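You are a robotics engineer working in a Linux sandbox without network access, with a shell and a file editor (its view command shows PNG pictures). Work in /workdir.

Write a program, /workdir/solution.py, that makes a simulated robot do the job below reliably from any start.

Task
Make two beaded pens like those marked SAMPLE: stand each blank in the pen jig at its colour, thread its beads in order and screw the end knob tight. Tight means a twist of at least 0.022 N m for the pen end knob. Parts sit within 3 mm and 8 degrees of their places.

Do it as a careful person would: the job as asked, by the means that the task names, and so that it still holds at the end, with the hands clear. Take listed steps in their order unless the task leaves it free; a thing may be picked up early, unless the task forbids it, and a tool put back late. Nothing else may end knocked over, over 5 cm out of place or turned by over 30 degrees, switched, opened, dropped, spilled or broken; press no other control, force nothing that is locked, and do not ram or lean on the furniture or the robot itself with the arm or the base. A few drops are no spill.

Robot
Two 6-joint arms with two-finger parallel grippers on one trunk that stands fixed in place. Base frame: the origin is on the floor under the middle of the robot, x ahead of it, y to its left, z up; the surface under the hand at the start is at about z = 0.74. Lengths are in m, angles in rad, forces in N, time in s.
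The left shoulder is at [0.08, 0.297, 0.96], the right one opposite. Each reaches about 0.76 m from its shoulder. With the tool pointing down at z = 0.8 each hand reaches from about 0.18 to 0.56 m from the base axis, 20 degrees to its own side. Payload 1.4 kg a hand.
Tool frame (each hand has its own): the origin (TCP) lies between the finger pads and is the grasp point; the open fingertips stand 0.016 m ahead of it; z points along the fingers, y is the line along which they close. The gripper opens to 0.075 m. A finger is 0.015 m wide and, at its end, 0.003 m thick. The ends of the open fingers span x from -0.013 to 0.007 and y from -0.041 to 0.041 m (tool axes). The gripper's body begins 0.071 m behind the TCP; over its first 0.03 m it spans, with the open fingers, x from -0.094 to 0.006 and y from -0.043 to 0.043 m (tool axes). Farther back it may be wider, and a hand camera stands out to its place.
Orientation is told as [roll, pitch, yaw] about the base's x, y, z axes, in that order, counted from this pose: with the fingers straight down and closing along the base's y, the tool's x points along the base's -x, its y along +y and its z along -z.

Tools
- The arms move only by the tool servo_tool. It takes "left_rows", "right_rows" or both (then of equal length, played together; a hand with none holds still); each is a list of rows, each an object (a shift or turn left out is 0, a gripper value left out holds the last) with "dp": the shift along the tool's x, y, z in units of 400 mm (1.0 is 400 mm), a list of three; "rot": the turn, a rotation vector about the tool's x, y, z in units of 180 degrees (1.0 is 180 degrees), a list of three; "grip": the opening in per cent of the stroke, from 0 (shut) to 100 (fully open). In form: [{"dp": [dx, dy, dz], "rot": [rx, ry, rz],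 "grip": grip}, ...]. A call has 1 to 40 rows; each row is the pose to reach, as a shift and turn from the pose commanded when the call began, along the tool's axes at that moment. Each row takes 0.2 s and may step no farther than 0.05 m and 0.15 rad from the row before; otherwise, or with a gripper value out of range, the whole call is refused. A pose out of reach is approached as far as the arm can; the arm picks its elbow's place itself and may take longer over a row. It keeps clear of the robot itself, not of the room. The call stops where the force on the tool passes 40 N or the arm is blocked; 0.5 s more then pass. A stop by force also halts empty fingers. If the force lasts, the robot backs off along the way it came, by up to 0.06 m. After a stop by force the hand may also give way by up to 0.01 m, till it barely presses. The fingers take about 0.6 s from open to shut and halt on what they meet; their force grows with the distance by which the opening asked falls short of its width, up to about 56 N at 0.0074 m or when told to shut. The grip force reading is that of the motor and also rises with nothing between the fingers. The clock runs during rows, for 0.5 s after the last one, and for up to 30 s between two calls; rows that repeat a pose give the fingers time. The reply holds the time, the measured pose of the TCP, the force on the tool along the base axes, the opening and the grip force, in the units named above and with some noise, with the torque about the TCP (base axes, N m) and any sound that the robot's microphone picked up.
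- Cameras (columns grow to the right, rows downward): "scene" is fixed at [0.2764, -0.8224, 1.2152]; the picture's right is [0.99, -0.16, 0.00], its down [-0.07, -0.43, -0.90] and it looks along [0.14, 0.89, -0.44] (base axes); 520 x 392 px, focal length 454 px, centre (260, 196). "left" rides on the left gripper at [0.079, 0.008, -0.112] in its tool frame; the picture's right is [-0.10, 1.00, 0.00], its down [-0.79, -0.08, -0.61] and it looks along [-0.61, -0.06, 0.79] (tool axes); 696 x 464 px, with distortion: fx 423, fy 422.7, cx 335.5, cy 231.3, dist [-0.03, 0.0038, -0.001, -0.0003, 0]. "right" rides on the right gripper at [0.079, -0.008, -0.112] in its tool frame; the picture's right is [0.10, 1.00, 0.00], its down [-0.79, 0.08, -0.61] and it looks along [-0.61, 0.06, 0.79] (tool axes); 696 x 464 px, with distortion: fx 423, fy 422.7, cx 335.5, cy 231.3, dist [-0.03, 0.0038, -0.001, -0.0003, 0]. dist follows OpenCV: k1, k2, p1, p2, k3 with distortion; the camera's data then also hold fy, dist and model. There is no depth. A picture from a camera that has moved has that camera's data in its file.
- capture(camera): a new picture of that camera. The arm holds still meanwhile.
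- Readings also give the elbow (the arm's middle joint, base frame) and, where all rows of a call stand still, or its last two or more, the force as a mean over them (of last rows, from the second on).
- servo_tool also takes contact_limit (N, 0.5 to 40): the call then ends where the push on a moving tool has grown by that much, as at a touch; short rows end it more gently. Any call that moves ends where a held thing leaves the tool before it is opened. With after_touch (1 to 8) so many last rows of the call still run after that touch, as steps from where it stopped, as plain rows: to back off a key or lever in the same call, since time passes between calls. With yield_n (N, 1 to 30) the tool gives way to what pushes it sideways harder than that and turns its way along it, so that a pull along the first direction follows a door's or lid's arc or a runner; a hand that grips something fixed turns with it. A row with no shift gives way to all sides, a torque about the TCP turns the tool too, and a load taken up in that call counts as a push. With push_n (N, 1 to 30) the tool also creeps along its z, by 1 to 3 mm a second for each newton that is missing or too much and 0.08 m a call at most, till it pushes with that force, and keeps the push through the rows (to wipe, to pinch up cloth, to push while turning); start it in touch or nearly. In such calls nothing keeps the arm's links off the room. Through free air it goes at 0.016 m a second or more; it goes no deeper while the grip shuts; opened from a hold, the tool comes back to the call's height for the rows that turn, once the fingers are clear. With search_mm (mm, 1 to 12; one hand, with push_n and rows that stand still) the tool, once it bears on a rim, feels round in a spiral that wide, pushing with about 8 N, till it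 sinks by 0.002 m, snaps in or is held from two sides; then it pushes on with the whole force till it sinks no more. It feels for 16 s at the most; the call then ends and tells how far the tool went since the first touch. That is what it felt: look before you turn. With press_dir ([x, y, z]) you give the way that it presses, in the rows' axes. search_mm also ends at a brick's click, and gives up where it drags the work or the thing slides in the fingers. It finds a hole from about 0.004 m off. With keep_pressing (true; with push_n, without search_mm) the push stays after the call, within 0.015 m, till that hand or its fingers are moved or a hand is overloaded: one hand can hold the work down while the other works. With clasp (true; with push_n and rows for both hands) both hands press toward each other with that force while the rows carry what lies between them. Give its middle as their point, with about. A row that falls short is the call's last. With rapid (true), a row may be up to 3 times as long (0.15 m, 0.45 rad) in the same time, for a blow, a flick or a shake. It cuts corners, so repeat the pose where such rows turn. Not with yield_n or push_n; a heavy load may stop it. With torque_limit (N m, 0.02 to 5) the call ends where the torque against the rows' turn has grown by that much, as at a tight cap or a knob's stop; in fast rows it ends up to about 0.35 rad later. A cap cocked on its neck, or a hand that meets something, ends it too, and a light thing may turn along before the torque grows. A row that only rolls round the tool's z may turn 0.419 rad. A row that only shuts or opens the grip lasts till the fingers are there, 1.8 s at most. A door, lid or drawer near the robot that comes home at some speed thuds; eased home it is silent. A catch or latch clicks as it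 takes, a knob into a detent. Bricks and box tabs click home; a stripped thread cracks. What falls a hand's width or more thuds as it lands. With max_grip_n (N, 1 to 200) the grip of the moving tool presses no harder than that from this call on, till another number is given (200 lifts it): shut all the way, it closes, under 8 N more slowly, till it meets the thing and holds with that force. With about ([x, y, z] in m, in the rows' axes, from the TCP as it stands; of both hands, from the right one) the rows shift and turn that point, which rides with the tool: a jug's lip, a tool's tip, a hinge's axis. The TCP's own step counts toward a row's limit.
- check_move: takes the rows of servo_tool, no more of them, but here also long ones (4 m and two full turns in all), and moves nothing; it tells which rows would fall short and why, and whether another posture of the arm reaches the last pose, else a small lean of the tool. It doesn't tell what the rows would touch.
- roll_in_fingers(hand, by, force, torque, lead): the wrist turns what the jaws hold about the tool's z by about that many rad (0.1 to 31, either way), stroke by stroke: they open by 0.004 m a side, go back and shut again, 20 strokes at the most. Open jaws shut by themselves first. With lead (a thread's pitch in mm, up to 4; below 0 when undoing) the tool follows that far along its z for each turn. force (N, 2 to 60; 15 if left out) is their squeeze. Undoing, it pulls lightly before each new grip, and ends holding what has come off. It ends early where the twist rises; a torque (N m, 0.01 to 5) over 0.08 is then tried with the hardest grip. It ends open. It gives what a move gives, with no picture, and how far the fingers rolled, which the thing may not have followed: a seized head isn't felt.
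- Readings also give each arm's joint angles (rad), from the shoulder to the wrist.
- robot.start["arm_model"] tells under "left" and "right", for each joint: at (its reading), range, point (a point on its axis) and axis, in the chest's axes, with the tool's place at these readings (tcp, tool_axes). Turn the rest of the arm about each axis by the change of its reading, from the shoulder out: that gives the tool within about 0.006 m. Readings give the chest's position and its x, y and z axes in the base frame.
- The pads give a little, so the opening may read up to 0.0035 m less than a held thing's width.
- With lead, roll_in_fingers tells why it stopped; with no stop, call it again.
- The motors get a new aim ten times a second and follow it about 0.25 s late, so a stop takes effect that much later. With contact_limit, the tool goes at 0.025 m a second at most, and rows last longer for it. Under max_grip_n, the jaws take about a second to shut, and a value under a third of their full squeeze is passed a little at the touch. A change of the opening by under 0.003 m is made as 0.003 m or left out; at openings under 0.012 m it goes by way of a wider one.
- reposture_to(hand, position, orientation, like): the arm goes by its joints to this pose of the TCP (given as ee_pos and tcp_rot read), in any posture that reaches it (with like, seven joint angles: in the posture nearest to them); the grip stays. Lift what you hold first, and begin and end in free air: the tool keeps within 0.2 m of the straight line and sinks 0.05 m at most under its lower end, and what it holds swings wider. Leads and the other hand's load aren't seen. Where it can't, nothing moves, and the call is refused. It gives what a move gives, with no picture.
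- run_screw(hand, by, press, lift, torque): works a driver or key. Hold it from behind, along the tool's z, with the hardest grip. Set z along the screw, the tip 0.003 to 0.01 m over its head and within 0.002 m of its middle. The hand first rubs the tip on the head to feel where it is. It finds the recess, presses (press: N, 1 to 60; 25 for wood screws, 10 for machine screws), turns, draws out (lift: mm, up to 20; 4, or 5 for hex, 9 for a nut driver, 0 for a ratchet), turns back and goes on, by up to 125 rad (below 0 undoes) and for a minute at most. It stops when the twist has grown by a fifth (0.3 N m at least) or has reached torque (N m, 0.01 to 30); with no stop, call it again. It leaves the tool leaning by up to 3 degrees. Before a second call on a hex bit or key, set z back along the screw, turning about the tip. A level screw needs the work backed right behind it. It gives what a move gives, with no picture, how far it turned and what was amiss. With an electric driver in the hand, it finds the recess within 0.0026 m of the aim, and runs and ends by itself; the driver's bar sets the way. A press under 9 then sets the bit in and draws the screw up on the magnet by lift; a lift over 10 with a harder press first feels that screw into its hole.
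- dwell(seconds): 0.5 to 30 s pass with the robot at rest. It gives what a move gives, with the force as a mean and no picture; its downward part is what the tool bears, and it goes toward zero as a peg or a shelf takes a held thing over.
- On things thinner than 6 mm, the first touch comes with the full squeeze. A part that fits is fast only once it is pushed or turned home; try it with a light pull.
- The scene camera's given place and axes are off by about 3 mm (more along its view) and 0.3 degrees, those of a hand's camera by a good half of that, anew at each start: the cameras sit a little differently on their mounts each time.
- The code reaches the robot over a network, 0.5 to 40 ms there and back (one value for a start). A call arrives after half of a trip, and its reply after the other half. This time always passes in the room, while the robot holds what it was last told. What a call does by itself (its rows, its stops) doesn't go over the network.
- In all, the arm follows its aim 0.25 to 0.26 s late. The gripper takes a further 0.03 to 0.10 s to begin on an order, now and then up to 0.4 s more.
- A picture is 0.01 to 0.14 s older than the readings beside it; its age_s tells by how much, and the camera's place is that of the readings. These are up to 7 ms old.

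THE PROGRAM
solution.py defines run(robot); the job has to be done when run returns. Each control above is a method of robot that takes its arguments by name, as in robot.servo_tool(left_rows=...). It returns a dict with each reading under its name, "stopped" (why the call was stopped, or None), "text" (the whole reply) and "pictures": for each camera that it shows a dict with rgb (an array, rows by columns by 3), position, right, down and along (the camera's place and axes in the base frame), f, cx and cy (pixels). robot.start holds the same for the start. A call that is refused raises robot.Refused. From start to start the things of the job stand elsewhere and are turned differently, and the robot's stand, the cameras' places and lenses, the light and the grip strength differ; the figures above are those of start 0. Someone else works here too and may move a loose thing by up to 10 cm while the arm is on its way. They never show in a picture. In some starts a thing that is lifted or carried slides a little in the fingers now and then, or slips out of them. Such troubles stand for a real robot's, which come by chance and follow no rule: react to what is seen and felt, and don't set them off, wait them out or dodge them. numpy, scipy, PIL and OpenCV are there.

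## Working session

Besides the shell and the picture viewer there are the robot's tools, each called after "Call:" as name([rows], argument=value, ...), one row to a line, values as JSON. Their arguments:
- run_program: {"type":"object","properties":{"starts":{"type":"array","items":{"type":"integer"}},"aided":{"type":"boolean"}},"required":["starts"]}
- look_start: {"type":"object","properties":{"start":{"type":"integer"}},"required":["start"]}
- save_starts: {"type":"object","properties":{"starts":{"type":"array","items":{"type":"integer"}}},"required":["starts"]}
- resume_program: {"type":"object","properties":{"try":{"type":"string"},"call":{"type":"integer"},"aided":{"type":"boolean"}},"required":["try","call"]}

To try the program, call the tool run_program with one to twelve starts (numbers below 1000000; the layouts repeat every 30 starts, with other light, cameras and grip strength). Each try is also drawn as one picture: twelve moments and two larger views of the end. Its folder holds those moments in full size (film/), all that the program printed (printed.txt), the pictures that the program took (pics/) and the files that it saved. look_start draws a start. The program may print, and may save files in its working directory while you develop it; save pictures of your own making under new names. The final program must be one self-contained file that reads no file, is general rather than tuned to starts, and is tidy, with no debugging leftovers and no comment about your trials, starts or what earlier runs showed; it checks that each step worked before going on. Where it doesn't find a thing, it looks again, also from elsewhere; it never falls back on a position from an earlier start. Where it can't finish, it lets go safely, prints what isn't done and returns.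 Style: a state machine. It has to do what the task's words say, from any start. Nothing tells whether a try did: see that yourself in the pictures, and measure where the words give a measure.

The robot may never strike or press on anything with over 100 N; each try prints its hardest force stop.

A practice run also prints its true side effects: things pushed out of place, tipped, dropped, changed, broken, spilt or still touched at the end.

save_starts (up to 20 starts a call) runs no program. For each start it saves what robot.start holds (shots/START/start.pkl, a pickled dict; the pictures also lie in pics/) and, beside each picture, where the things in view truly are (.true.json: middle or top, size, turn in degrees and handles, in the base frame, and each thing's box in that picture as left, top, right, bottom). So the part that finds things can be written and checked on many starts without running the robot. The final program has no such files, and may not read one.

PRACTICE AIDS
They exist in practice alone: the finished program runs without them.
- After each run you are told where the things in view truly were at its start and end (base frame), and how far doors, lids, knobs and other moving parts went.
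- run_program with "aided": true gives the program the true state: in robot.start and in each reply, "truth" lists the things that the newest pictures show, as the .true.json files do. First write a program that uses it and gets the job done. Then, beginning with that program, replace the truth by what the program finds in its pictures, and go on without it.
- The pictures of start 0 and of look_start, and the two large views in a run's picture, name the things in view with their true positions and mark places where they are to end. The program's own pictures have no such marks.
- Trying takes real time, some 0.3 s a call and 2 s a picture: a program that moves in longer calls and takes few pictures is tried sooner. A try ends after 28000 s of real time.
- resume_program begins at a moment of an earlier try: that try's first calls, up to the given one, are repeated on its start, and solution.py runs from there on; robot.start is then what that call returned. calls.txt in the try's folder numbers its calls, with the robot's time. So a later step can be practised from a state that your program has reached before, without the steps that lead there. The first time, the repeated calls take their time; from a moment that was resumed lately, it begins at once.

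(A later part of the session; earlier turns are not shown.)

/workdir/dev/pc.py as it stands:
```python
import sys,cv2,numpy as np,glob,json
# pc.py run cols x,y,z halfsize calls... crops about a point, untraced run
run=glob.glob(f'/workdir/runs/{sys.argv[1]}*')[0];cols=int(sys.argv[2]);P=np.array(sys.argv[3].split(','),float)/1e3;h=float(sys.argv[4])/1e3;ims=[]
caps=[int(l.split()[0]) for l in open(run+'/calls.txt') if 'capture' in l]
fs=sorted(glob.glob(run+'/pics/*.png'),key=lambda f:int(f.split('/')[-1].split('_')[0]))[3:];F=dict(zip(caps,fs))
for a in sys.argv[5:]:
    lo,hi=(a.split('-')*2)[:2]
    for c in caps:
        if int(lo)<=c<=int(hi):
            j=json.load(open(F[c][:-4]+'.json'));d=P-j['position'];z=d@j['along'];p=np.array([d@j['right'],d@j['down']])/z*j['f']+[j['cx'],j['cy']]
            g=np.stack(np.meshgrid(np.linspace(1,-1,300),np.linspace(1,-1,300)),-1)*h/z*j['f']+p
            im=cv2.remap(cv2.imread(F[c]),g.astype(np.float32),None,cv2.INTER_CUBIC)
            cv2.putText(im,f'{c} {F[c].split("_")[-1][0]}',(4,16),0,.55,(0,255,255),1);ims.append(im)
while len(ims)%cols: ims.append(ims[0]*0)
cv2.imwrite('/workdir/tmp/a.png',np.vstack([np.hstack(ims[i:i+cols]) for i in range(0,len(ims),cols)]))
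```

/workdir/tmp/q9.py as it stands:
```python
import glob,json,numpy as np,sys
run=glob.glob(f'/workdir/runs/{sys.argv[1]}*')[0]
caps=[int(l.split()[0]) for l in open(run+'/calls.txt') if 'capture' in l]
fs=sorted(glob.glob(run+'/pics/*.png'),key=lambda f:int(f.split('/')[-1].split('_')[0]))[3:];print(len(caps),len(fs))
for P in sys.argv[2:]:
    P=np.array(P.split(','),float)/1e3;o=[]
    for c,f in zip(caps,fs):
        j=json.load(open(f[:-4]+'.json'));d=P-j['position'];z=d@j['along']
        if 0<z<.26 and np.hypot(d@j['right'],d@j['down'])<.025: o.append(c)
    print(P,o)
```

Call:
run_program(starts=[220,221,222,223,224,225,226,227,228,229])

```text
start 220: the program ran to its end; ended at 2024 s after 1382 calls; force stops 0; side effects: none; picture: runs/106_start220/film.png
truly, at the start (base frame, m): pink pen blank middle [0.685, 0.02, 0.827], turned -70.0 degrees; cream ball bead middle [0.413, -0.306, 0.756], turned -102.0 degrees; gold spacer bead middle [0.367, -0.332, 0.752], turned -142.0 degrees; red book bead middle [0.573, 0.076, 0.751], turned -27.0 degrees; gold spacer bead middle [0.547, -0.208, 0.744], turned -65.0 degrees; pink ball bead middle [0.403, 0.014, 0.748], turned 74.0 degrees; teal pen blank middle [0.665, 0.077, 0.827], turned -70.0 degrees; purple cube bead middle [0.44, 0.159, 0.755], turned -104.0 degrees; yellow daisy bead middle [0.53, -0.417, 0.745], turned -105.0 degrees; white barrel bead middle [0.386, -0.206, 0.758], turned -102.0 degrees; gold spacer bead middle [0.391, -0.262, 0.752], turned 43.0 degrees; green ball bead middle [0.496, 0.089, 0.748], turned 5.0 degrees; pen end knob middle [0.488, 0.222, 0.747], turned 77.0 degrees; pen end knob middle [0.393, 0.171, 0.756], turned -104.0 degrees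; bead board middle [0.422, 0.187, 0.746], turned -104.0 degrees; blue ball bead middle [0.415, 0.26, 0.756], turned -104.0 degrees
truly, at the end (base frame, m): pink pen blank middle [0.497, -0.006, 0.828], turned -82.0 degrees; cream ball bead middle [0.496, -0.007, 0.842], turned -89.0 degrees; gold spacer bead middle [0.495, -0.008, 0.884], turned -103.0 degrees; red book bead middle [0.495, -0.007, 0.869], turned -49.0 degrees; gold spacer bead middle [0.495, -0.076, 0.884], turned -55.0 degrees; pink ball bead middle [0.495, -0.008, 0.896], turned 47.0 degrees; teal pen blank middle [0.497, -0.076, 0.828], turned -101.0 degrees; purple cube bead middle [0.496, -0.076, 0.841], turned -137.0 degrees; yellow daisy bead middle [0.496, -0.076, 0.854], turned -74.0 degrees; white barrel bead middle [0.495, -0.076, 0.869], turned -103.0 degrees; gold spacer bead middle [0.496, -0.007, 0.854], turned 46.0 degrees; green ball bead middle [0.495, -0.076, 0.896], turned -10.0 degrees; pen end knob middle [0.495, -0.008, 0.913], turned 153.0 degrees; pen end knob middle [0.495, -0.076, 0.913], turned -71.0 degrees; orange cube bead middle [0.366, -0.296, 0.755], turned -102.0 degrees; bead board middle [0.394, -0.278, 0.746], turned -102.0 degrees
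pick: the gold spacer is no longer where it was
The pink pen is done.
The teal pen is done.

start 221: the program ran to its end; ended at 1837 s after 1223 calls; force stops 0; side effects: none; picture: runs/106_start221/film.png
truly, at the start (base frame, m): pink pen blank middle [0.6, -0.01, 0.827], turned -107.0 degrees; cream ball bead middle [0.471, -0.28, 0.749], turned 45.0 degrees; gold spacer bead middle [0.368, -0.286, 0.752], turned -119.0 degrees; red book bead middle [0.43, 0.18, 0.749], turned -166.0 degrees; gold spacer bead middle [0.552, -0.155, 0.744], turned -173.0 degrees; pink ball bead middle [0.521, 0.101, 0.748], turned -95.0 degrees; teal pen blank middle [0.617, 0.048, 0.827], turned -107.0 degrees; purple cube bead middle [0.469, 0.092, 0.747], turned -75.0 degrees; yellow daisy bead middle [0.546, -0.257, 0.745], turned 81.0 degrees; white barrel bead middle [0.445, -0.184, 0.758], turned -15.0 degrees; gold spacer bead middle [0.413, -0.206, 0.752], turned -119.0 degrees; green ball bead middle [0.532, 0.045, 0.748], turned 25.0 degrees; pen end knob middle [0.387, 0.231, 0.756], turned -84.0 degrees; pen end knob middle [0.349, 0.134, 0.756], turned -84.0 degrees; blue ball bead middle [0.339, 0.226, 0.756], turned -84.0 degrees; bead board middle [0.37, 0.16, 0.746], turned -84.0 degrees
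truly, at the end (base frame, m): pink pen blank middle [0.497, -0.006, 0.828], turned -103.0 degrees; cream ball bead middle [0.496, -0.006, 0.842], turned 134.0 degrees; gold spacer bead middle [0.501, -0.075, 0.884], turned -113.0 degrees; red book bead middle [0.495, -0.007, 0.869], turned -49.0 degrees; gold spacer bead middle [0.495, -0.007, 0.884], turned -160.0 degrees; pink ball bead middle [0.494, -0.007, 0.896], turned -115.0 degrees; teal pen blank middle [0.499, -0.074, 0.828], turned -126.0 degrees; purple cube bead middle [0.5, -0.074, 0.841], turned -68.0 degrees; yellow daisy bead middle [0.5, -0.075, 0.854], turned 97.0 degrees; white barrel bead middle [0.5, -0.075, 0.869], turned -8.0 degrees; gold spacer bead middle [0.495, -0.007, 0.854], turned -115.0 degrees; green ball bead middle [0.501, -0.075, 0.896], turned 80.0 degrees; pen end knob middle [0.501, -0.074, 0.913], turned -38.0 degrees; pen end knob middle [0.495, -0.007, 0.913], turned -52.0 degrees; blue ball bead middle [0.34, 0.223, 0.756], turned -84.0 degrees; orange cube bead middle [0.39, -0.246, 0.755], turned -119.0 degrees
The pink pen is done.
The teal pen is done.

start 222: the program ran to its end; ended at 1717 s after 1146 calls; force stops 0; side effects: none; picture: runs/106_start222/film.png
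truly, at the start (base frame, m): pink pen blank middle [0.634, 0.143, 0.827], turned -65.0 degrees; cream ball bead middle [0.504, -0.304, 0.756], turned 12.0 degrees; gold spacer bead middle [0.459, -0.319, 0.752], turned -90.0 degrees; red book bead middle [0.414, 0.176, 0.759], turned -77.0 degrees; gold spacer bead middle [0.534, -0.142, 0.744], turned 119.0 degrees; pink ball bead middle [0.435, 0.002, 0.748], turned 63.0 degrees; teal pen blank middle [0.609, 0.198, 0.827], turned -65.0 degrees; purple cube bead middle [0.424, 0.132, 0.755], turned -77.0 degrees; yellow daisy bead middle [0.363, -0.356, 0.745], turned -117.0 degrees; white barrel bead middle [0.404, -0.145, 0.75], turned 64.0 degrees; gold spacer bead middle [0.459, -0.227, 0.752], turned -90.0 degrees; green ball bead middle [0.663, -0.01, 0.748], turned 134.0 degrees; pen end knob middle [0.492, 0.138, 0.748], turned -10.0 degrees; pen end knob middle [0.377, 0.121, 0.756], turned -77.0 degrees; blue ball bead middle [0.356, 0.21, 0.756], turned -77.0 degrees; bead board middle [0.395, 0.149, 0.746], turned -77.0 degrees
truly, at the end (base frame, m): pink pen blank middle [0.497, -0.006, 0.828], turned -127.0 degrees; cream ball bead middle [0.497, -0.007, 0.842], turned 38.0 degrees; gold spacer bead middle [0.496, -0.077, 0.884], turned -117.0 degrees; red book bead middle [0.496, -0.007, 0.869], turned -133.0 degrees; gold spacer bead middle [0.496, -0.007, 0.854], turned 92.0 degrees; pink ball bead middle [0.495, -0.007, 0.896], turned 62.0 degrees; teal pen blank middle [0.497, -0.076, 0.828], turned -60.0 degrees; purple cube bead middle [0.496, -0.077, 0.841], turned -70.0 degrees; yellow daisy bead middle [0.496, -0.076, 0.854], turned -86.0 degrees; white barrel bead middle [0.496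, -0.077, 0.869], turned 66.0 degrees; gold spacer bead middle [0.496, -0.007, 0.884], turned -74.0 degrees; green ball bead middle [0.495, -0.077, 0.896], turned 127.0 degrees; pen end knob middle [0.495, -0.077, 0.913], turned 20.0 degrees; pen end knob middle [0.495, -0.007, 0.913], turned -37.0 degrees; orange cube bead middle [0.459, -0.273, 0.755], turned -90.0 degrees; letter l block middle [0.453, 0.395, 0.752], turned -94.0 degrees
The pink pen is done.
The teal pen is done.

start 223: the program ran to its end; ended at 1874 s after 1280 calls; force stops 0; side effects: none; picture: runs/106_start223/film.png
truly, at the start (base frame, m): pink pen blank middle [0.672, 0.008, 0.827], turned -122.0 degrees; cream ball bead middle [0.415, -0.303, 0.756], turned -95.0 degrees; gold spacer bead middle [0.363, -0.344, 0.752], turned -95.0 degrees; red book bead middle [0.436, 0.011, 0.746], turned -72.0 degrees; gold spacer bead middle [0.593, -0.208, 0.744], turned 89.0 degrees; pink ball bead middle [0.484, -0.004, 0.748], turned 105.0 degrees; teal pen blank middle [0.704, 0.058, 0.827], turned -122.0 degrees; purple cube bead middle [0.631, -0.092, 0.747], turned 8.0 degrees; yellow daisy bead middle [0.42, -0.509, 0.745], turned -28.0 degrees; white barrel bead middle [0.437, -0.155, 0.75], turned -6.0 degrees; gold spacer bead middle [0.371, -0.253, 0.752], turned -95.0 degrees; green ball bead middle [0.573, -0.035, 0.748], turned 143.0 degrees; pen end knob middle [0.486, 0.07, 0.748], turned 117.0 degrees; pen end knob middle [0.336, -0.044, 0.756], turned -94.0 degrees; blue ball bead middle [0.344, 0.048, 0.756], turned -94.0 degrees; bead board middle [0.362, -0.023, 0.746], turned -94.0 degrees
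truly, at the end (base frame, m): pink pen blank middle [0.497, -0.104, 0.828], turned -131.0 degrees; cream ball bead middle [0.497, -0.104, 0.842], turned -73.0 degrees; gold spacer bead middle [0.496, -0.175, 0.884], turned -121.0 degrees; red book bead middle [0.497, -0.104, 0.869], turned -179.0 degrees; gold spacer bead middle [0.497, -0.103, 0.884], turned 98.0 degrees; pink ball bead middle [0.496, -0.103, 0.896], turned 97.0 degrees; teal pen blank middle [0.497, -0.175, 0.828], turned -113.0 degrees; purple cube bead middle [0.497, -0.175, 0.841], turned 16.0 degrees; yellow daisy bead middle [0.496, -0.175, 0.854], turned 14.0 degrees; white barrel bead middle [0.496, -0.175, 0.869], turned 6.0 degrees; gold spacer bead middle [0.497, -0.104, 0.854], turned -85.0 degrees; green ball bead middle [0.496, -0.175, 0.896], turned 131.0 degrees; pen end knob middle [0.496, -0.175, 0.913], turned 147.0 degrees; pen end knob middle [0.496, -0.103, 0.913], turned -56.0 degrees; orange cube bead middle [0.366, -0.297, 0.755], turned -95.0 degrees; bead board middle [0.392, -0.277, 0.746], turned -95.0 degrees
The pink pen is done.
The teal pen is done.

start 224: the program ran to its end; ended at 1666 s after 1122 calls; force stops 0; side effects: none; picture: runs/106_start224/film.png
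truly, at the start (base frame, m): pink pen blank middle [0.692, 0.05, 0.827], turned -71.0 degrees; cream ball bead middle [0.494, -0.258, 0.756], turned -18.0 degrees; gold spacer bead middle [0.444, -0.298, 0.752], turned 135.0 degrees; red book bead middle [0.495, 0.266, 0.759], turned -86.0 degrees; gold spacer bead middle [0.625, -0.047, 0.744], turned 138.0 degrees; pink ball bead middle [0.341, 0.086, 0.748], turned 91.0 degrees; teal pen blank middle [0.673, 0.106, 0.827], turned -71.0 degrees; purple cube bead middle [0.498, 0.22, 0.755], turned -86.0 degrees; yellow daisy bead middle [0.487, -0.3, 0.753], turned -117.0 degrees; white barrel bead middle [0.318, -0.036, 0.75], turned -55.0 degrees; gold spacer bead middle [0.5, -0.193, 0.752], turned -77.0 degrees; green ball bead middle [0.597, 0.022, 0.748], turned 66.0 degrees; pen end knob middle [0.492, 0.312, 0.756], turned -86.0 degrees; pen end knob middle [0.451, 0.217, 0.756], turned -86.0 degrees; lamp leaf middle [0.318, -0.658, 0.766], turned -90.0 degrees; flower cup middle [0.253, -0.655, 0.77], turned -90.0 degrees
truly, at the end (base frame, m): pink pen blank middle [0.497, 0.045, 0.828], turned -63.0 degrees; cream ball bead middle [0.497, 0.045, 0.842], turned 13.0 degrees; gold spacer bead middle [0.496, -0.026, 0.884], turned 153.0 degrees; red book bead middle [0.496, 0.045, 0.869], turned -119.0 degrees; gold spacer bead middle [0.496, 0.045, 0.884], turned 161.0 degrees; teal pen blank middle [0.497, -0.026, 0.828], turned -67.0 degrees; purple cube bead middle [0.497, -0.025, 0.841], turned -143.0 degrees; yellow daisy bead middle [0.497, -0.026, 0.854], turned -107.0 degrees; white barrel bead middle [0.497, -0.026, 0.869], turned -84.0 degrees; gold spacer bead middle [0.497, 0.045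, 0.854], turned -49.0 degrees; green ball bead middle [0.496, -0.026, 0.896], turned 67.0 degrees; pen end knob middle [0.496, -0.026, 0.913], turned -38.0 degrees; blue ball bead middle [0.442, 0.308, 0.756], turned -86.0 degrees; letter f block middle [0.453, 0.385, 0.752], turned -95.0 degrees; orange cube bead middle [0.465, -0.237, 0.755], turned -117.0 degrees; letter l block middle [0.453, 0.445, 0.752], turned -94.0 degrees
The pink pen is done.
The teal pen is done.

start 225: the program ran to its end; ended at 1683 s after 1148 calls; force stops 0; side effects: none; picture: runs/106_start225/film.png
truly, at the start (base frame, m): pink pen blank middle [0.651, 0.131, 0.827], turned -74.0 degrees; cream ball bead middle [0.533, -0.099, 0.748], turned -9.0 degrees; gold spacer bead middle [0.386, -0.283, 0.752], turned -91.0 degrees; red book bead middle [0.554, 0.204, 0.751], turned 157.0 degrees; gold spacer bead middle [0.626, -0.025, 0.744], turned -12.0 degrees; pink ball bead middle [0.317, 0.021, 0.748], turned 30.0 degrees; teal pen blank middle [0.635, 0.189, 0.827], turned -74.0 degrees; purple cube bead middle [0.516, 0.192, 0.755], turned -166.0 degrees; yellow daisy bead middle [0.434, -0.284, 0.753], turned -91.0 degrees; white barrel bead middle [0.375, -0.001, 0.75], turned 53.0 degrees; gold spacer bead middle [0.388, -0.191, 0.752], turned -91.0 degrees; green ball bead middle [0.652, 0.031, 0.748], turned -92.0 degrees; pen end knob middle [0.495, 0.302, 0.756], turned 147.0 degrees; pen end knob middle [0.458, 0.202, 0.756], turned -90.0 degrees; blue ball bead middle [0.458, 0.294, 0.756], turned -90.0 degrees; orange cube bead middle [0.387, -0.237, 0.755], turned -91.0 degrees
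truly, at the end (base frame, m): pink pen blank middle [0.497, 0.044, 0.828], turned -127.0 degrees; cream ball bead middle [0.496, 0.044, 0.842], turned -3.0 degrees; gold spacer bead middle [0.496, 0.042, 0.884], turned -132.0 degrees; red book bead middle [0.496, 0.043, 0.869], turned 131.0 degrees; gold spacer bead middle [0.496, -0.025, 0.884], turned -19.0 degrees; pink ball bead middle [0.496, 0.042, 0.896], turned 32.0 degrees; teal pen blank middle [0.497, -0.025, 0.828], turned -80.0 degrees; purple cube bead middle [0.497, -0.025, 0.842], turned 147.0 degrees; yellow daisy bead middle [0.497, -0.025, 0.854], turned -65.0 degrees; white barrel bead middle [0.496, -0.025, 0.869], turned 37.0 degrees; gold spacer bead middle [0.497, 0.043, 0.854], turned -91.0 degrees; green ball bead middle [0.496, -0.025, 0.896], turned -108.0 degrees; pen end knob middle [0.495, -0.025, 0.913], turned -112.0 degrees; pen end knob middle [0.495, 0.042, 0.913], turned -63.0 degrees; orange cube bead middle [0.386, -0.237, 0.755], turned -91.0 degrees; blue ball bead middle [0.458, 0.293, 0.756], turned -90.0 degrees
The pink pen is done.
The teal pen is done.

start 226: the program ran to its end; ended at 2197 s after 1437 calls; force stops 0; side effects: none; picture: runs/106_start226/film.png
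truly, at the start (base frame, m): pink pen blank middle [0.666, 0.033, 0.827], turned -105.0 degrees; cream ball bead middle [0.382, -0.249, 0.756], turned -54.0 degrees; gold spacer bead middle [0.37, -0.314, 0.752], turned -54.0 degrees; red book bead middle [0.442, 0.214, 0.759], turned -89.0 degrees; gold spacer bead middle [0.547, -0.161, 0.744], turned -66.0 degrees; pink ball bead middle [0.387, 0.0, 0.748], turned -48.0 degrees; teal pen blank middle [0.681, 0.091, 0.827], turned -105.0 degrees; purple cube bead middle [0.598, 0.059, 0.747], turned 178.0 degrees; yellow daisy bead middle [0.4, -0.384, 0.745], turned 12.0 degrees; white barrel bead middle [0.576, -0.082, 0.75], turned 43.0 degrees; gold spacer bead middle [0.288, -0.25, 0.748], turned 146.0 degrees; pen end knob middle [0.458, 0.265, 0.756], turned -88.0 degrees; pen end knob middle [0.395, 0.142, 0.756], turned -5.0 degrees; blue ball bead middle [0.41, 0.263, 0.756], turned -88.0 degrees; bead board middle [0.437, 0.195, 0.746], turned -88.0 degrees; bead board middle [0.349, -0.245, 0.746], turned -54.0 degrees
truly, at the end (base frame, m): pink pen blank middle [0.497, -0.006, 0.828], turned -135.0 degrees; cream ball bead middle [0.497, -0.006, 0.842], turned -43.0 degrees; gold spacer bead middle [0.496, -0.007, 0.884], turned -13.0 degrees; red book bead middle [0.497, -0.006, 0.869], turned -138.0 degrees; gold spacer bead middle [0.497, -0.006, 0.854], turned -64.0 degrees; pink ball bead middle [0.496, -0.007, 0.896], turned -63.0 degrees; teal pen blank middle [0.497, -0.075, 0.828], turned -90.0 degrees; purple cube bead middle [0.497, -0.076, 0.841], turned 143.0 degrees; yellow daisy bead middle [0.497, -0.076, 0.854], turned 41.0 degrees; white barrel bead middle [0.497, -0.076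, 0.869], turned 4.0 degrees; gold spacer bead middle [0.497, -0.076, 0.884], turned -47.0 degrees; green ball bead middle [0.497, -0.076, 0.896], turned 173.0 degrees; pen end knob middle [0.497, -0.076, 0.913], turned -35.0 degrees; pen end knob middle [0.495, -0.007, 0.913], turned 22.0 degrees; orange cube bead middle [0.345, -0.276, 0.755], turned -55.0 degrees; bead board middle [0.352, -0.243, 0.746], turned -55.0 degrees
inspect: the purple cube is no longer where it was
pick: the fingers did not close on the gold spacer as expected
inspect: the gold spacer is no longer where it was
The pink pen is done.
The teal pen is done.

start 227: the program ran to its end; ended at 2174 s after 1524 calls; force stops 0; side effects: none; picture: runs/106_start227/film.png
truly, at the start (base frame, m): pink pen blank middle [0.695, -0.042, 0.827], turned -106.0 degrees; cream ball bead middle [0.601, -0.409, 0.748], turned -134.0 degrees; gold spacer bead middle [0.476, -0.483, 0.744], turned -180.0 degrees; red book bead middle [0.549, 0.004, 0.751], turned 8.0 degrees; gold spacer bead middle [0.626, -0.175, 0.744], turned -5.0 degrees; pink ball bead middle [0.39, -0.061, 0.748], turned 81.0 degrees; teal pen blank middle [0.711, 0.016, 0.827], turned -106.0 degrees; purple cube bead middle [0.485, 0.123, 0.747], turned -148.0 degrees; yellow daisy bead middle [0.532, -0.483, 0.745], turned 87.0 degrees; white barrel bead middle [0.348, -0.163, 0.75], turned 75.0 degrees; gold spacer bead middle [0.459, -0.327, 0.752], turned -90.0 degrees; green ball bead middle [0.487, 0.039, 0.756], turned -52.0 degrees; pen end knob middle [0.412, 0.178, 0.756], turned -59.0 degrees; pen end knob middle [0.418, 0.074, 0.756], turned -59.0 degrees; blue ball bead middle [0.371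, 0.153, 0.756], turned -59.0 degrees; bead board middle [0.427, 0.106, 0.746], turned -59.0 degrees
truly, at the end (base frame, m): pink pen blank middle [0.498, -0.106, 0.828], turned -102.0 degrees; cream ball bead middle [0.499, -0.106, 0.842], turned -91.0 degrees; gold spacer bead middle [0.499, -0.106, 0.854], turned -136.0 degrees; red book bead middle [0.499, -0.106, 0.869], turned 16.0 degrees; gold spacer bead middle [0.5, -0.177, 0.884], turned -9.0 degrees; pink ball bead middle [0.499, -0.107, 0.896], turned 64.0 degrees; teal pen blank middle [0.499, -0.176, 0.828], turned -111.0 degrees; purple cube bead middle [0.499, -0.177, 0.841], turned -21.0 degrees; yellow daisy bead middle [0.499, -0.177, 0.854], turned 123.0 degrees; white barrel bead middle [0.5, -0.177, 0.869], turned 60.0 degrees; gold spacer bead middle [0.499, -0.107, 0.884], turned -68.0 degrees; green ball bead middle [0.5, -0.177, 0.896], turned -77.0 degrees; pen end knob middle [0.498, -0.107, 0.913], turned 23.0 degrees; pen end knob middle [0.5, -0.177, 0.913], turned -3.0 degrees; letter r block middle [0.453, 0.355, 0.752], turned -85.0 degrees; letter l block middle [0.453, 0.295, 0.752], turned -94.0 degrees
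pick: the end knob is no longer where it was
pick: the end knob is no longer where it was
pick: the end knob is no longer where it was
pick: the end knob is no longer where it was
The pink pen is done.
The teal pen is done.

start 228: the program ran to its end; ended at 1994 s after 1313 calls; force stops 0; side effects: none; picture: runs/106_start228/film.png
truly, at the start (base frame, m): pink pen blank middle [0.624, 0.057, 0.827], turned -124.0 degrees; cream ball bead middle [0.487, -0.341, 0.756], turned 23.0 degrees; gold spacer bead middle [0.446, -0.365, 0.752], turned -90.0 degrees; red book bead middle [0.459, 0.18, 0.759], turned -98.0 degrees; gold spacer bead middle [0.483, -0.169, 0.747], turned -131.0 degrees; pink ball bead middle [0.356, -0.001, 0.748], turned -103.0 degrees; teal pen blank middle [0.658, 0.107, 0.827], turned -124.0 degrees; purple cube bead middle [0.452, 0.134, 0.755], turned -98.0 degrees; yellow daisy bead middle [0.56, -0.349, 0.745], turned 147.0 degrees; white barrel bead middle [0.46, -0.145, 0.747], turned 156.0 degrees; gold spacer bead middle [0.269, -0.221, 0.744], turned 137.0 degrees; green ball bead middle [0.425, -0.073, 0.748], turned 96.0 degrees; pen end knob middle [0.545, 0.122, 0.748], turned -169.0 degrees; pen end knob middle [0.403, 0.151, 0.756], turned 167.0 degrees; bead board middle [0.432, 0.16, 0.746], turned -98.0 degrees; blue ball bead middle [0.418, 0.232, 0.756], turned -98.0 degrees
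truly, at the end (base frame, m): pink pen blank middle [0.497, -0.055, 0.828], turned -125.0 degrees; cream ball bead middle [0.497, -0.055, 0.842], turned 67.0 degrees; gold spacer bead middle [0.496, -0.125, 0.884], turned -16.0 degrees; red book bead middle [0.495, -0.055, 0.869], turned -132.0 degrees; gold spacer bead middle [0.495, -0.055, 0.854], turned -131.0 degrees; pink ball bead middle [0.494, -0.055, 0.896], turned -120.0 degrees; teal pen blank middle [0.497, -0.125, 0.828], turned -149.0 degrees; purple cube bead middle [0.497, -0.125, 0.841], turned -158.0 degrees; yellow daisy bead middle [0.497, -0.125, 0.854], turned 178.0 degrees; white barrel bead middle [0.496, -0.125, 0.869], turned -125.0 degrees; gold spacer bead middle [0.495, -0.054, 0.884], turned 168.0 degrees; green ball bead middle [0.496, -0.125, 0.896], turned 86.0 degrees; pen end knob middle [0.495, -0.125, 0.913], turned -127.0 degrees; pen end knob middle [0.494, -0.054, 0.913], turned -156.0 degrees; blue ball bead middle [0.418, 0.231, 0.756], turned -98.0 degrees; orange cube bead middle [0.446, -0.318, 0.755], turned -90.0 degrees
inspect: the yellow daisy is no longer where it was
The pink pen is done.
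The teal pen is done.

start 229: the program ran to its end; ended at 1719 s after 1112 calls; force stops 0; side effects: none; picture: runs/106_start229/film.png
truly, at the start (base frame, m): pink pen blank middle [0.653, 0.046, 0.827], turned -92.0 degrees; cream ball bead middle [0.54, -0.396, 0.756], turned 158.0 degrees; gold spacer bead middle [0.425, -0.479, 0.744], turned 128.0 degrees; red book bead middle [0.507, 0.093, 0.759], turned -90.0 degrees; gold spacer bead middle [0.428, -0.195, 0.744], turned -166.0 degrees; pink ball bead middle [0.348, -0.095, 0.748], turned 163.0 degrees; teal pen blank middle [0.655, 0.106, 0.827], turned -92.0 degrees; purple cube bead middle [0.507, 0.047, 0.755], turned -90.0 degrees; yellow daisy bead middle [0.383, -0.411, 0.745], turned -154.0 degrees; white barrel bead middle [0.405, -0.159, 0.75], turned 130.0 degrees; gold spacer bead middle [0.482, -0.344, 0.752], turned -88.0 degrees; green ball bead middle [0.566, -0.042, 0.748], turned 138.0 degrees; pen end knob middle [0.507, 0.139, 0.756], turned -90.0 degrees; pen end knob middle [0.459, 0.047, 0.756], turned -90.0 degrees; blue ball bead middle [0.459, 0.139, 0.756], turned -90.0 degrees; letter f block middle [0.453, 0.235, 0.752], turned -95.0 degrees
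truly, at the end (base frame, m): pink pen blank middle [0.497, -0.105, 0.828], turned -99.0 degrees; cream ball bead middle [0.496, -0.105, 0.842], turned -169.0 degrees; gold spacer bead middle [0.495, -0.175, 0.884], turned 171.0 degrees; red book bead middle [0.496, -0.106, 0.869], turned -134.0 degrees; gold spacer bead middle [0.496, -0.105, 0.854], turned -164.0 degrees; teal pen blank middle [0.497, -0.175, 0.828], turned -88.0 degrees; purple cube bead middle [0.496, -0.175, 0.841], turned -81.0 degrees; yellow daisy bead middle [0.496, -0.174, 0.854], turned -123.0 degrees; white barrel bead middle [0.496, -0.175, 0.869], turned 127.0 degrees; gold spacer bead middle [0.495, -0.105, 0.884], turned -55.0 degrees; green ball bead middle [0.495, -0.175, 0.896], turned 140.0 degrees; pen end knob middle [0.496, -0.174, 0.913], turned -49.0 degrees; letter r block middle [0.453, 0.355, 0.752], turned -85.0 degrees; letter l block middle [0.453, 0.295, 0.752], turned -94.0 degrees; letter f block middle [0.453, 0.235, 0.752], turned -95.0 degrees; orange cube bead middle [0.483, -0.39, 0.755], turned -88.0 degrees
The pink pen is done.
The teal pen is done.
```

```bash
cd /workdir && python dev/pc.py 106_start224 4 496,45,880 55 1108-1122 && cp tmp/a.png tmp/a1.png && python dev/pc.py 106_start229 4 496,-105,880 55 1098-1112 && cp tmp/a.png tmp/a2.png && python -c "
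import cv2,numpy as np
cv2.imwrite('tmp/b.png',np.vstack([cv2.imread('tmp/a1.png'),cv2.imread('tmp/a2.png')]))"; python tmp/q9.py 106_start227 412,178,756 418,74,756; cmp solution.py runs/106_start229/solution.py && echo same; grep -n "open(\|pickle\|truth\|start [0-9]" solution.py
```

```text
418 418
[0.412 0.178 0.756] [687, 690, 825, 828, 894, 897, 963, 966, 977]
[0.418 0.074 0.756] [756, 759, 1250, 1253, 1266]
same
```

View /workdir/tmp/b.png

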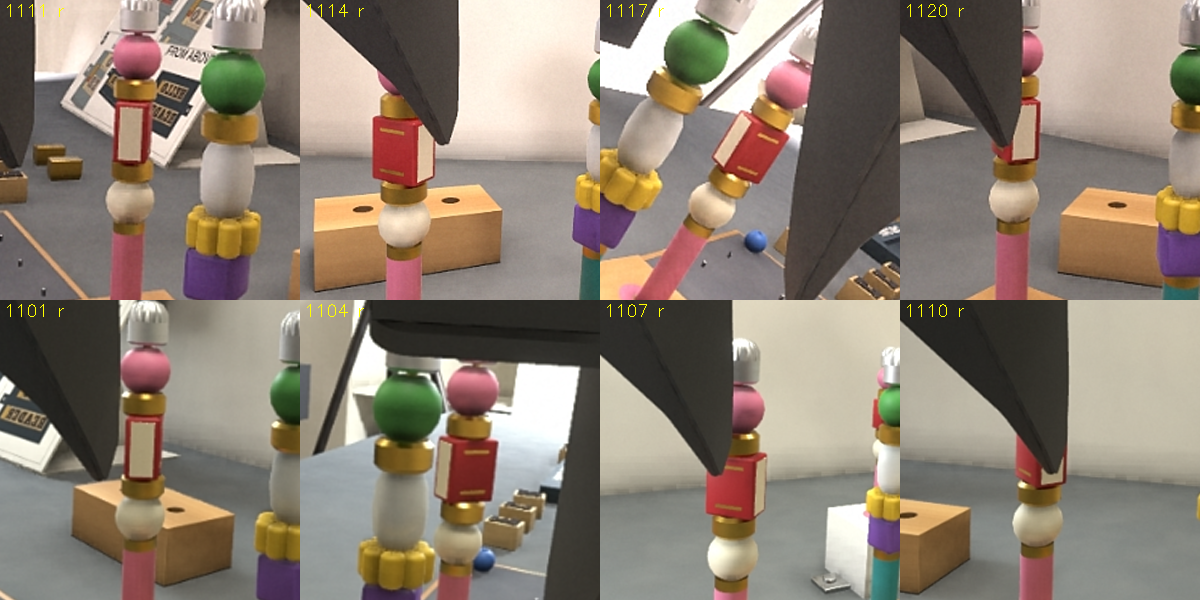

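```bash
cd /workdir && python dev/pc.py 106_start227 4 412,178,756 35 687-702 825-840 894-908 963-978; grep -n "def approach" -A34 solution.py
```

```text
2557:    def approach(self, part):
2558-        """Bring open fingers near a part for the best grasp that the arms may reach; after setbacks, for another one.
2559-
2560-        Returns the grasp and the shift that is left."""
2561-        rig, grasps = self.rig, self.planner.grasps(part, self.name)
2562-        tried = list(itertools.islice(grasps, int(self.setbacks[self.step] / 2)))
2563-        for grasp in itertools.chain(itertools.islice(grasps, 6), tried):
2564-            hand, pose = grasp.hand, grasp.pose.shifted(part.pose.p)
2565-            entry = 0.025 * UP - 0.05 * ahead(pose.R) if part.kind.blank and part.upright else 0.05 * UP
2566-            self.park(rig.other(hand))
2567-            self.withdraw(hand)
2568-            rig.anchor(hand)
2569-            if rig.travel(hand, hand.reach(pose.shifted(entry)), self.scene.space(), grasp.gap) and rig.allows(hand, [hand.reach(pose)]):
2570-                return grasp, entry
2571-        raise Setback(f'the fingers cannot get at the {part.kind.name}')
2572-
2573-    def take(self, part):
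2574-        """Note what the working hand holds."""
2575-        self.held, self.seated = part, None
2576-        if part is None:
2577-            self.hand.load = np.zeros((0, 4))
2578-        elif part.kind.blank:
2579-            self.hand.load = np.array([(*part.pose.apply(z * UP), 0.006) for z in np.arange(BLANK_FOOT + 0.005, BLANK_TIP, 0.009)])
2580-        else:
2581-            self.hand.load = np.array([(*part.pose.p, norm(part.kind.points).max())])
2582-
2583-    def let_go(self):
2584-        self.rig.grip(self.hand, self.hand.gap + 0.015)
2585-        self.take(None)
2586-        self.withdraw(self.hand)
2587-
2588-    def hold_barrel(self, hand, hold):
2589-        """Grip the pen's barrel, feeling for the depth at which the fingers reach it but miss the beads."""
2590-        rig, blank = self.rig, BLANKS[self.name]
2591-        origin, forward = self.scene.on_axis(self.name, STANDING), ahead(hold.R)
```

View /workdir/tmp/a.png

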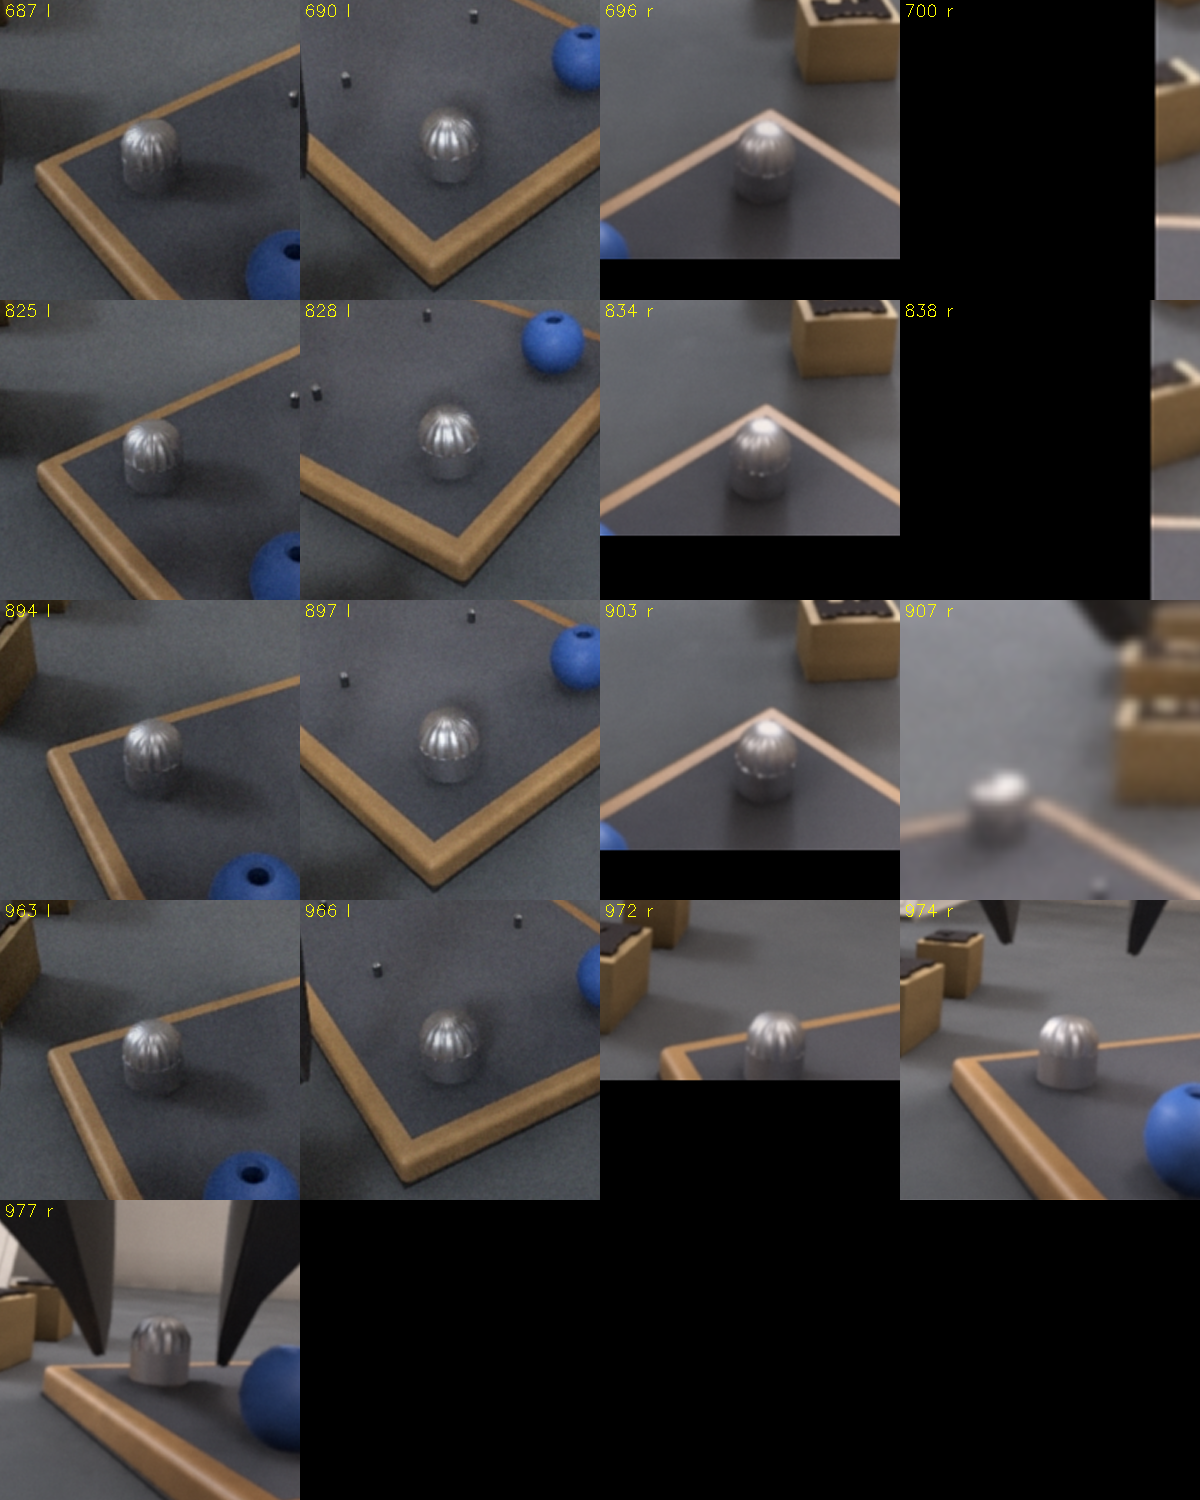

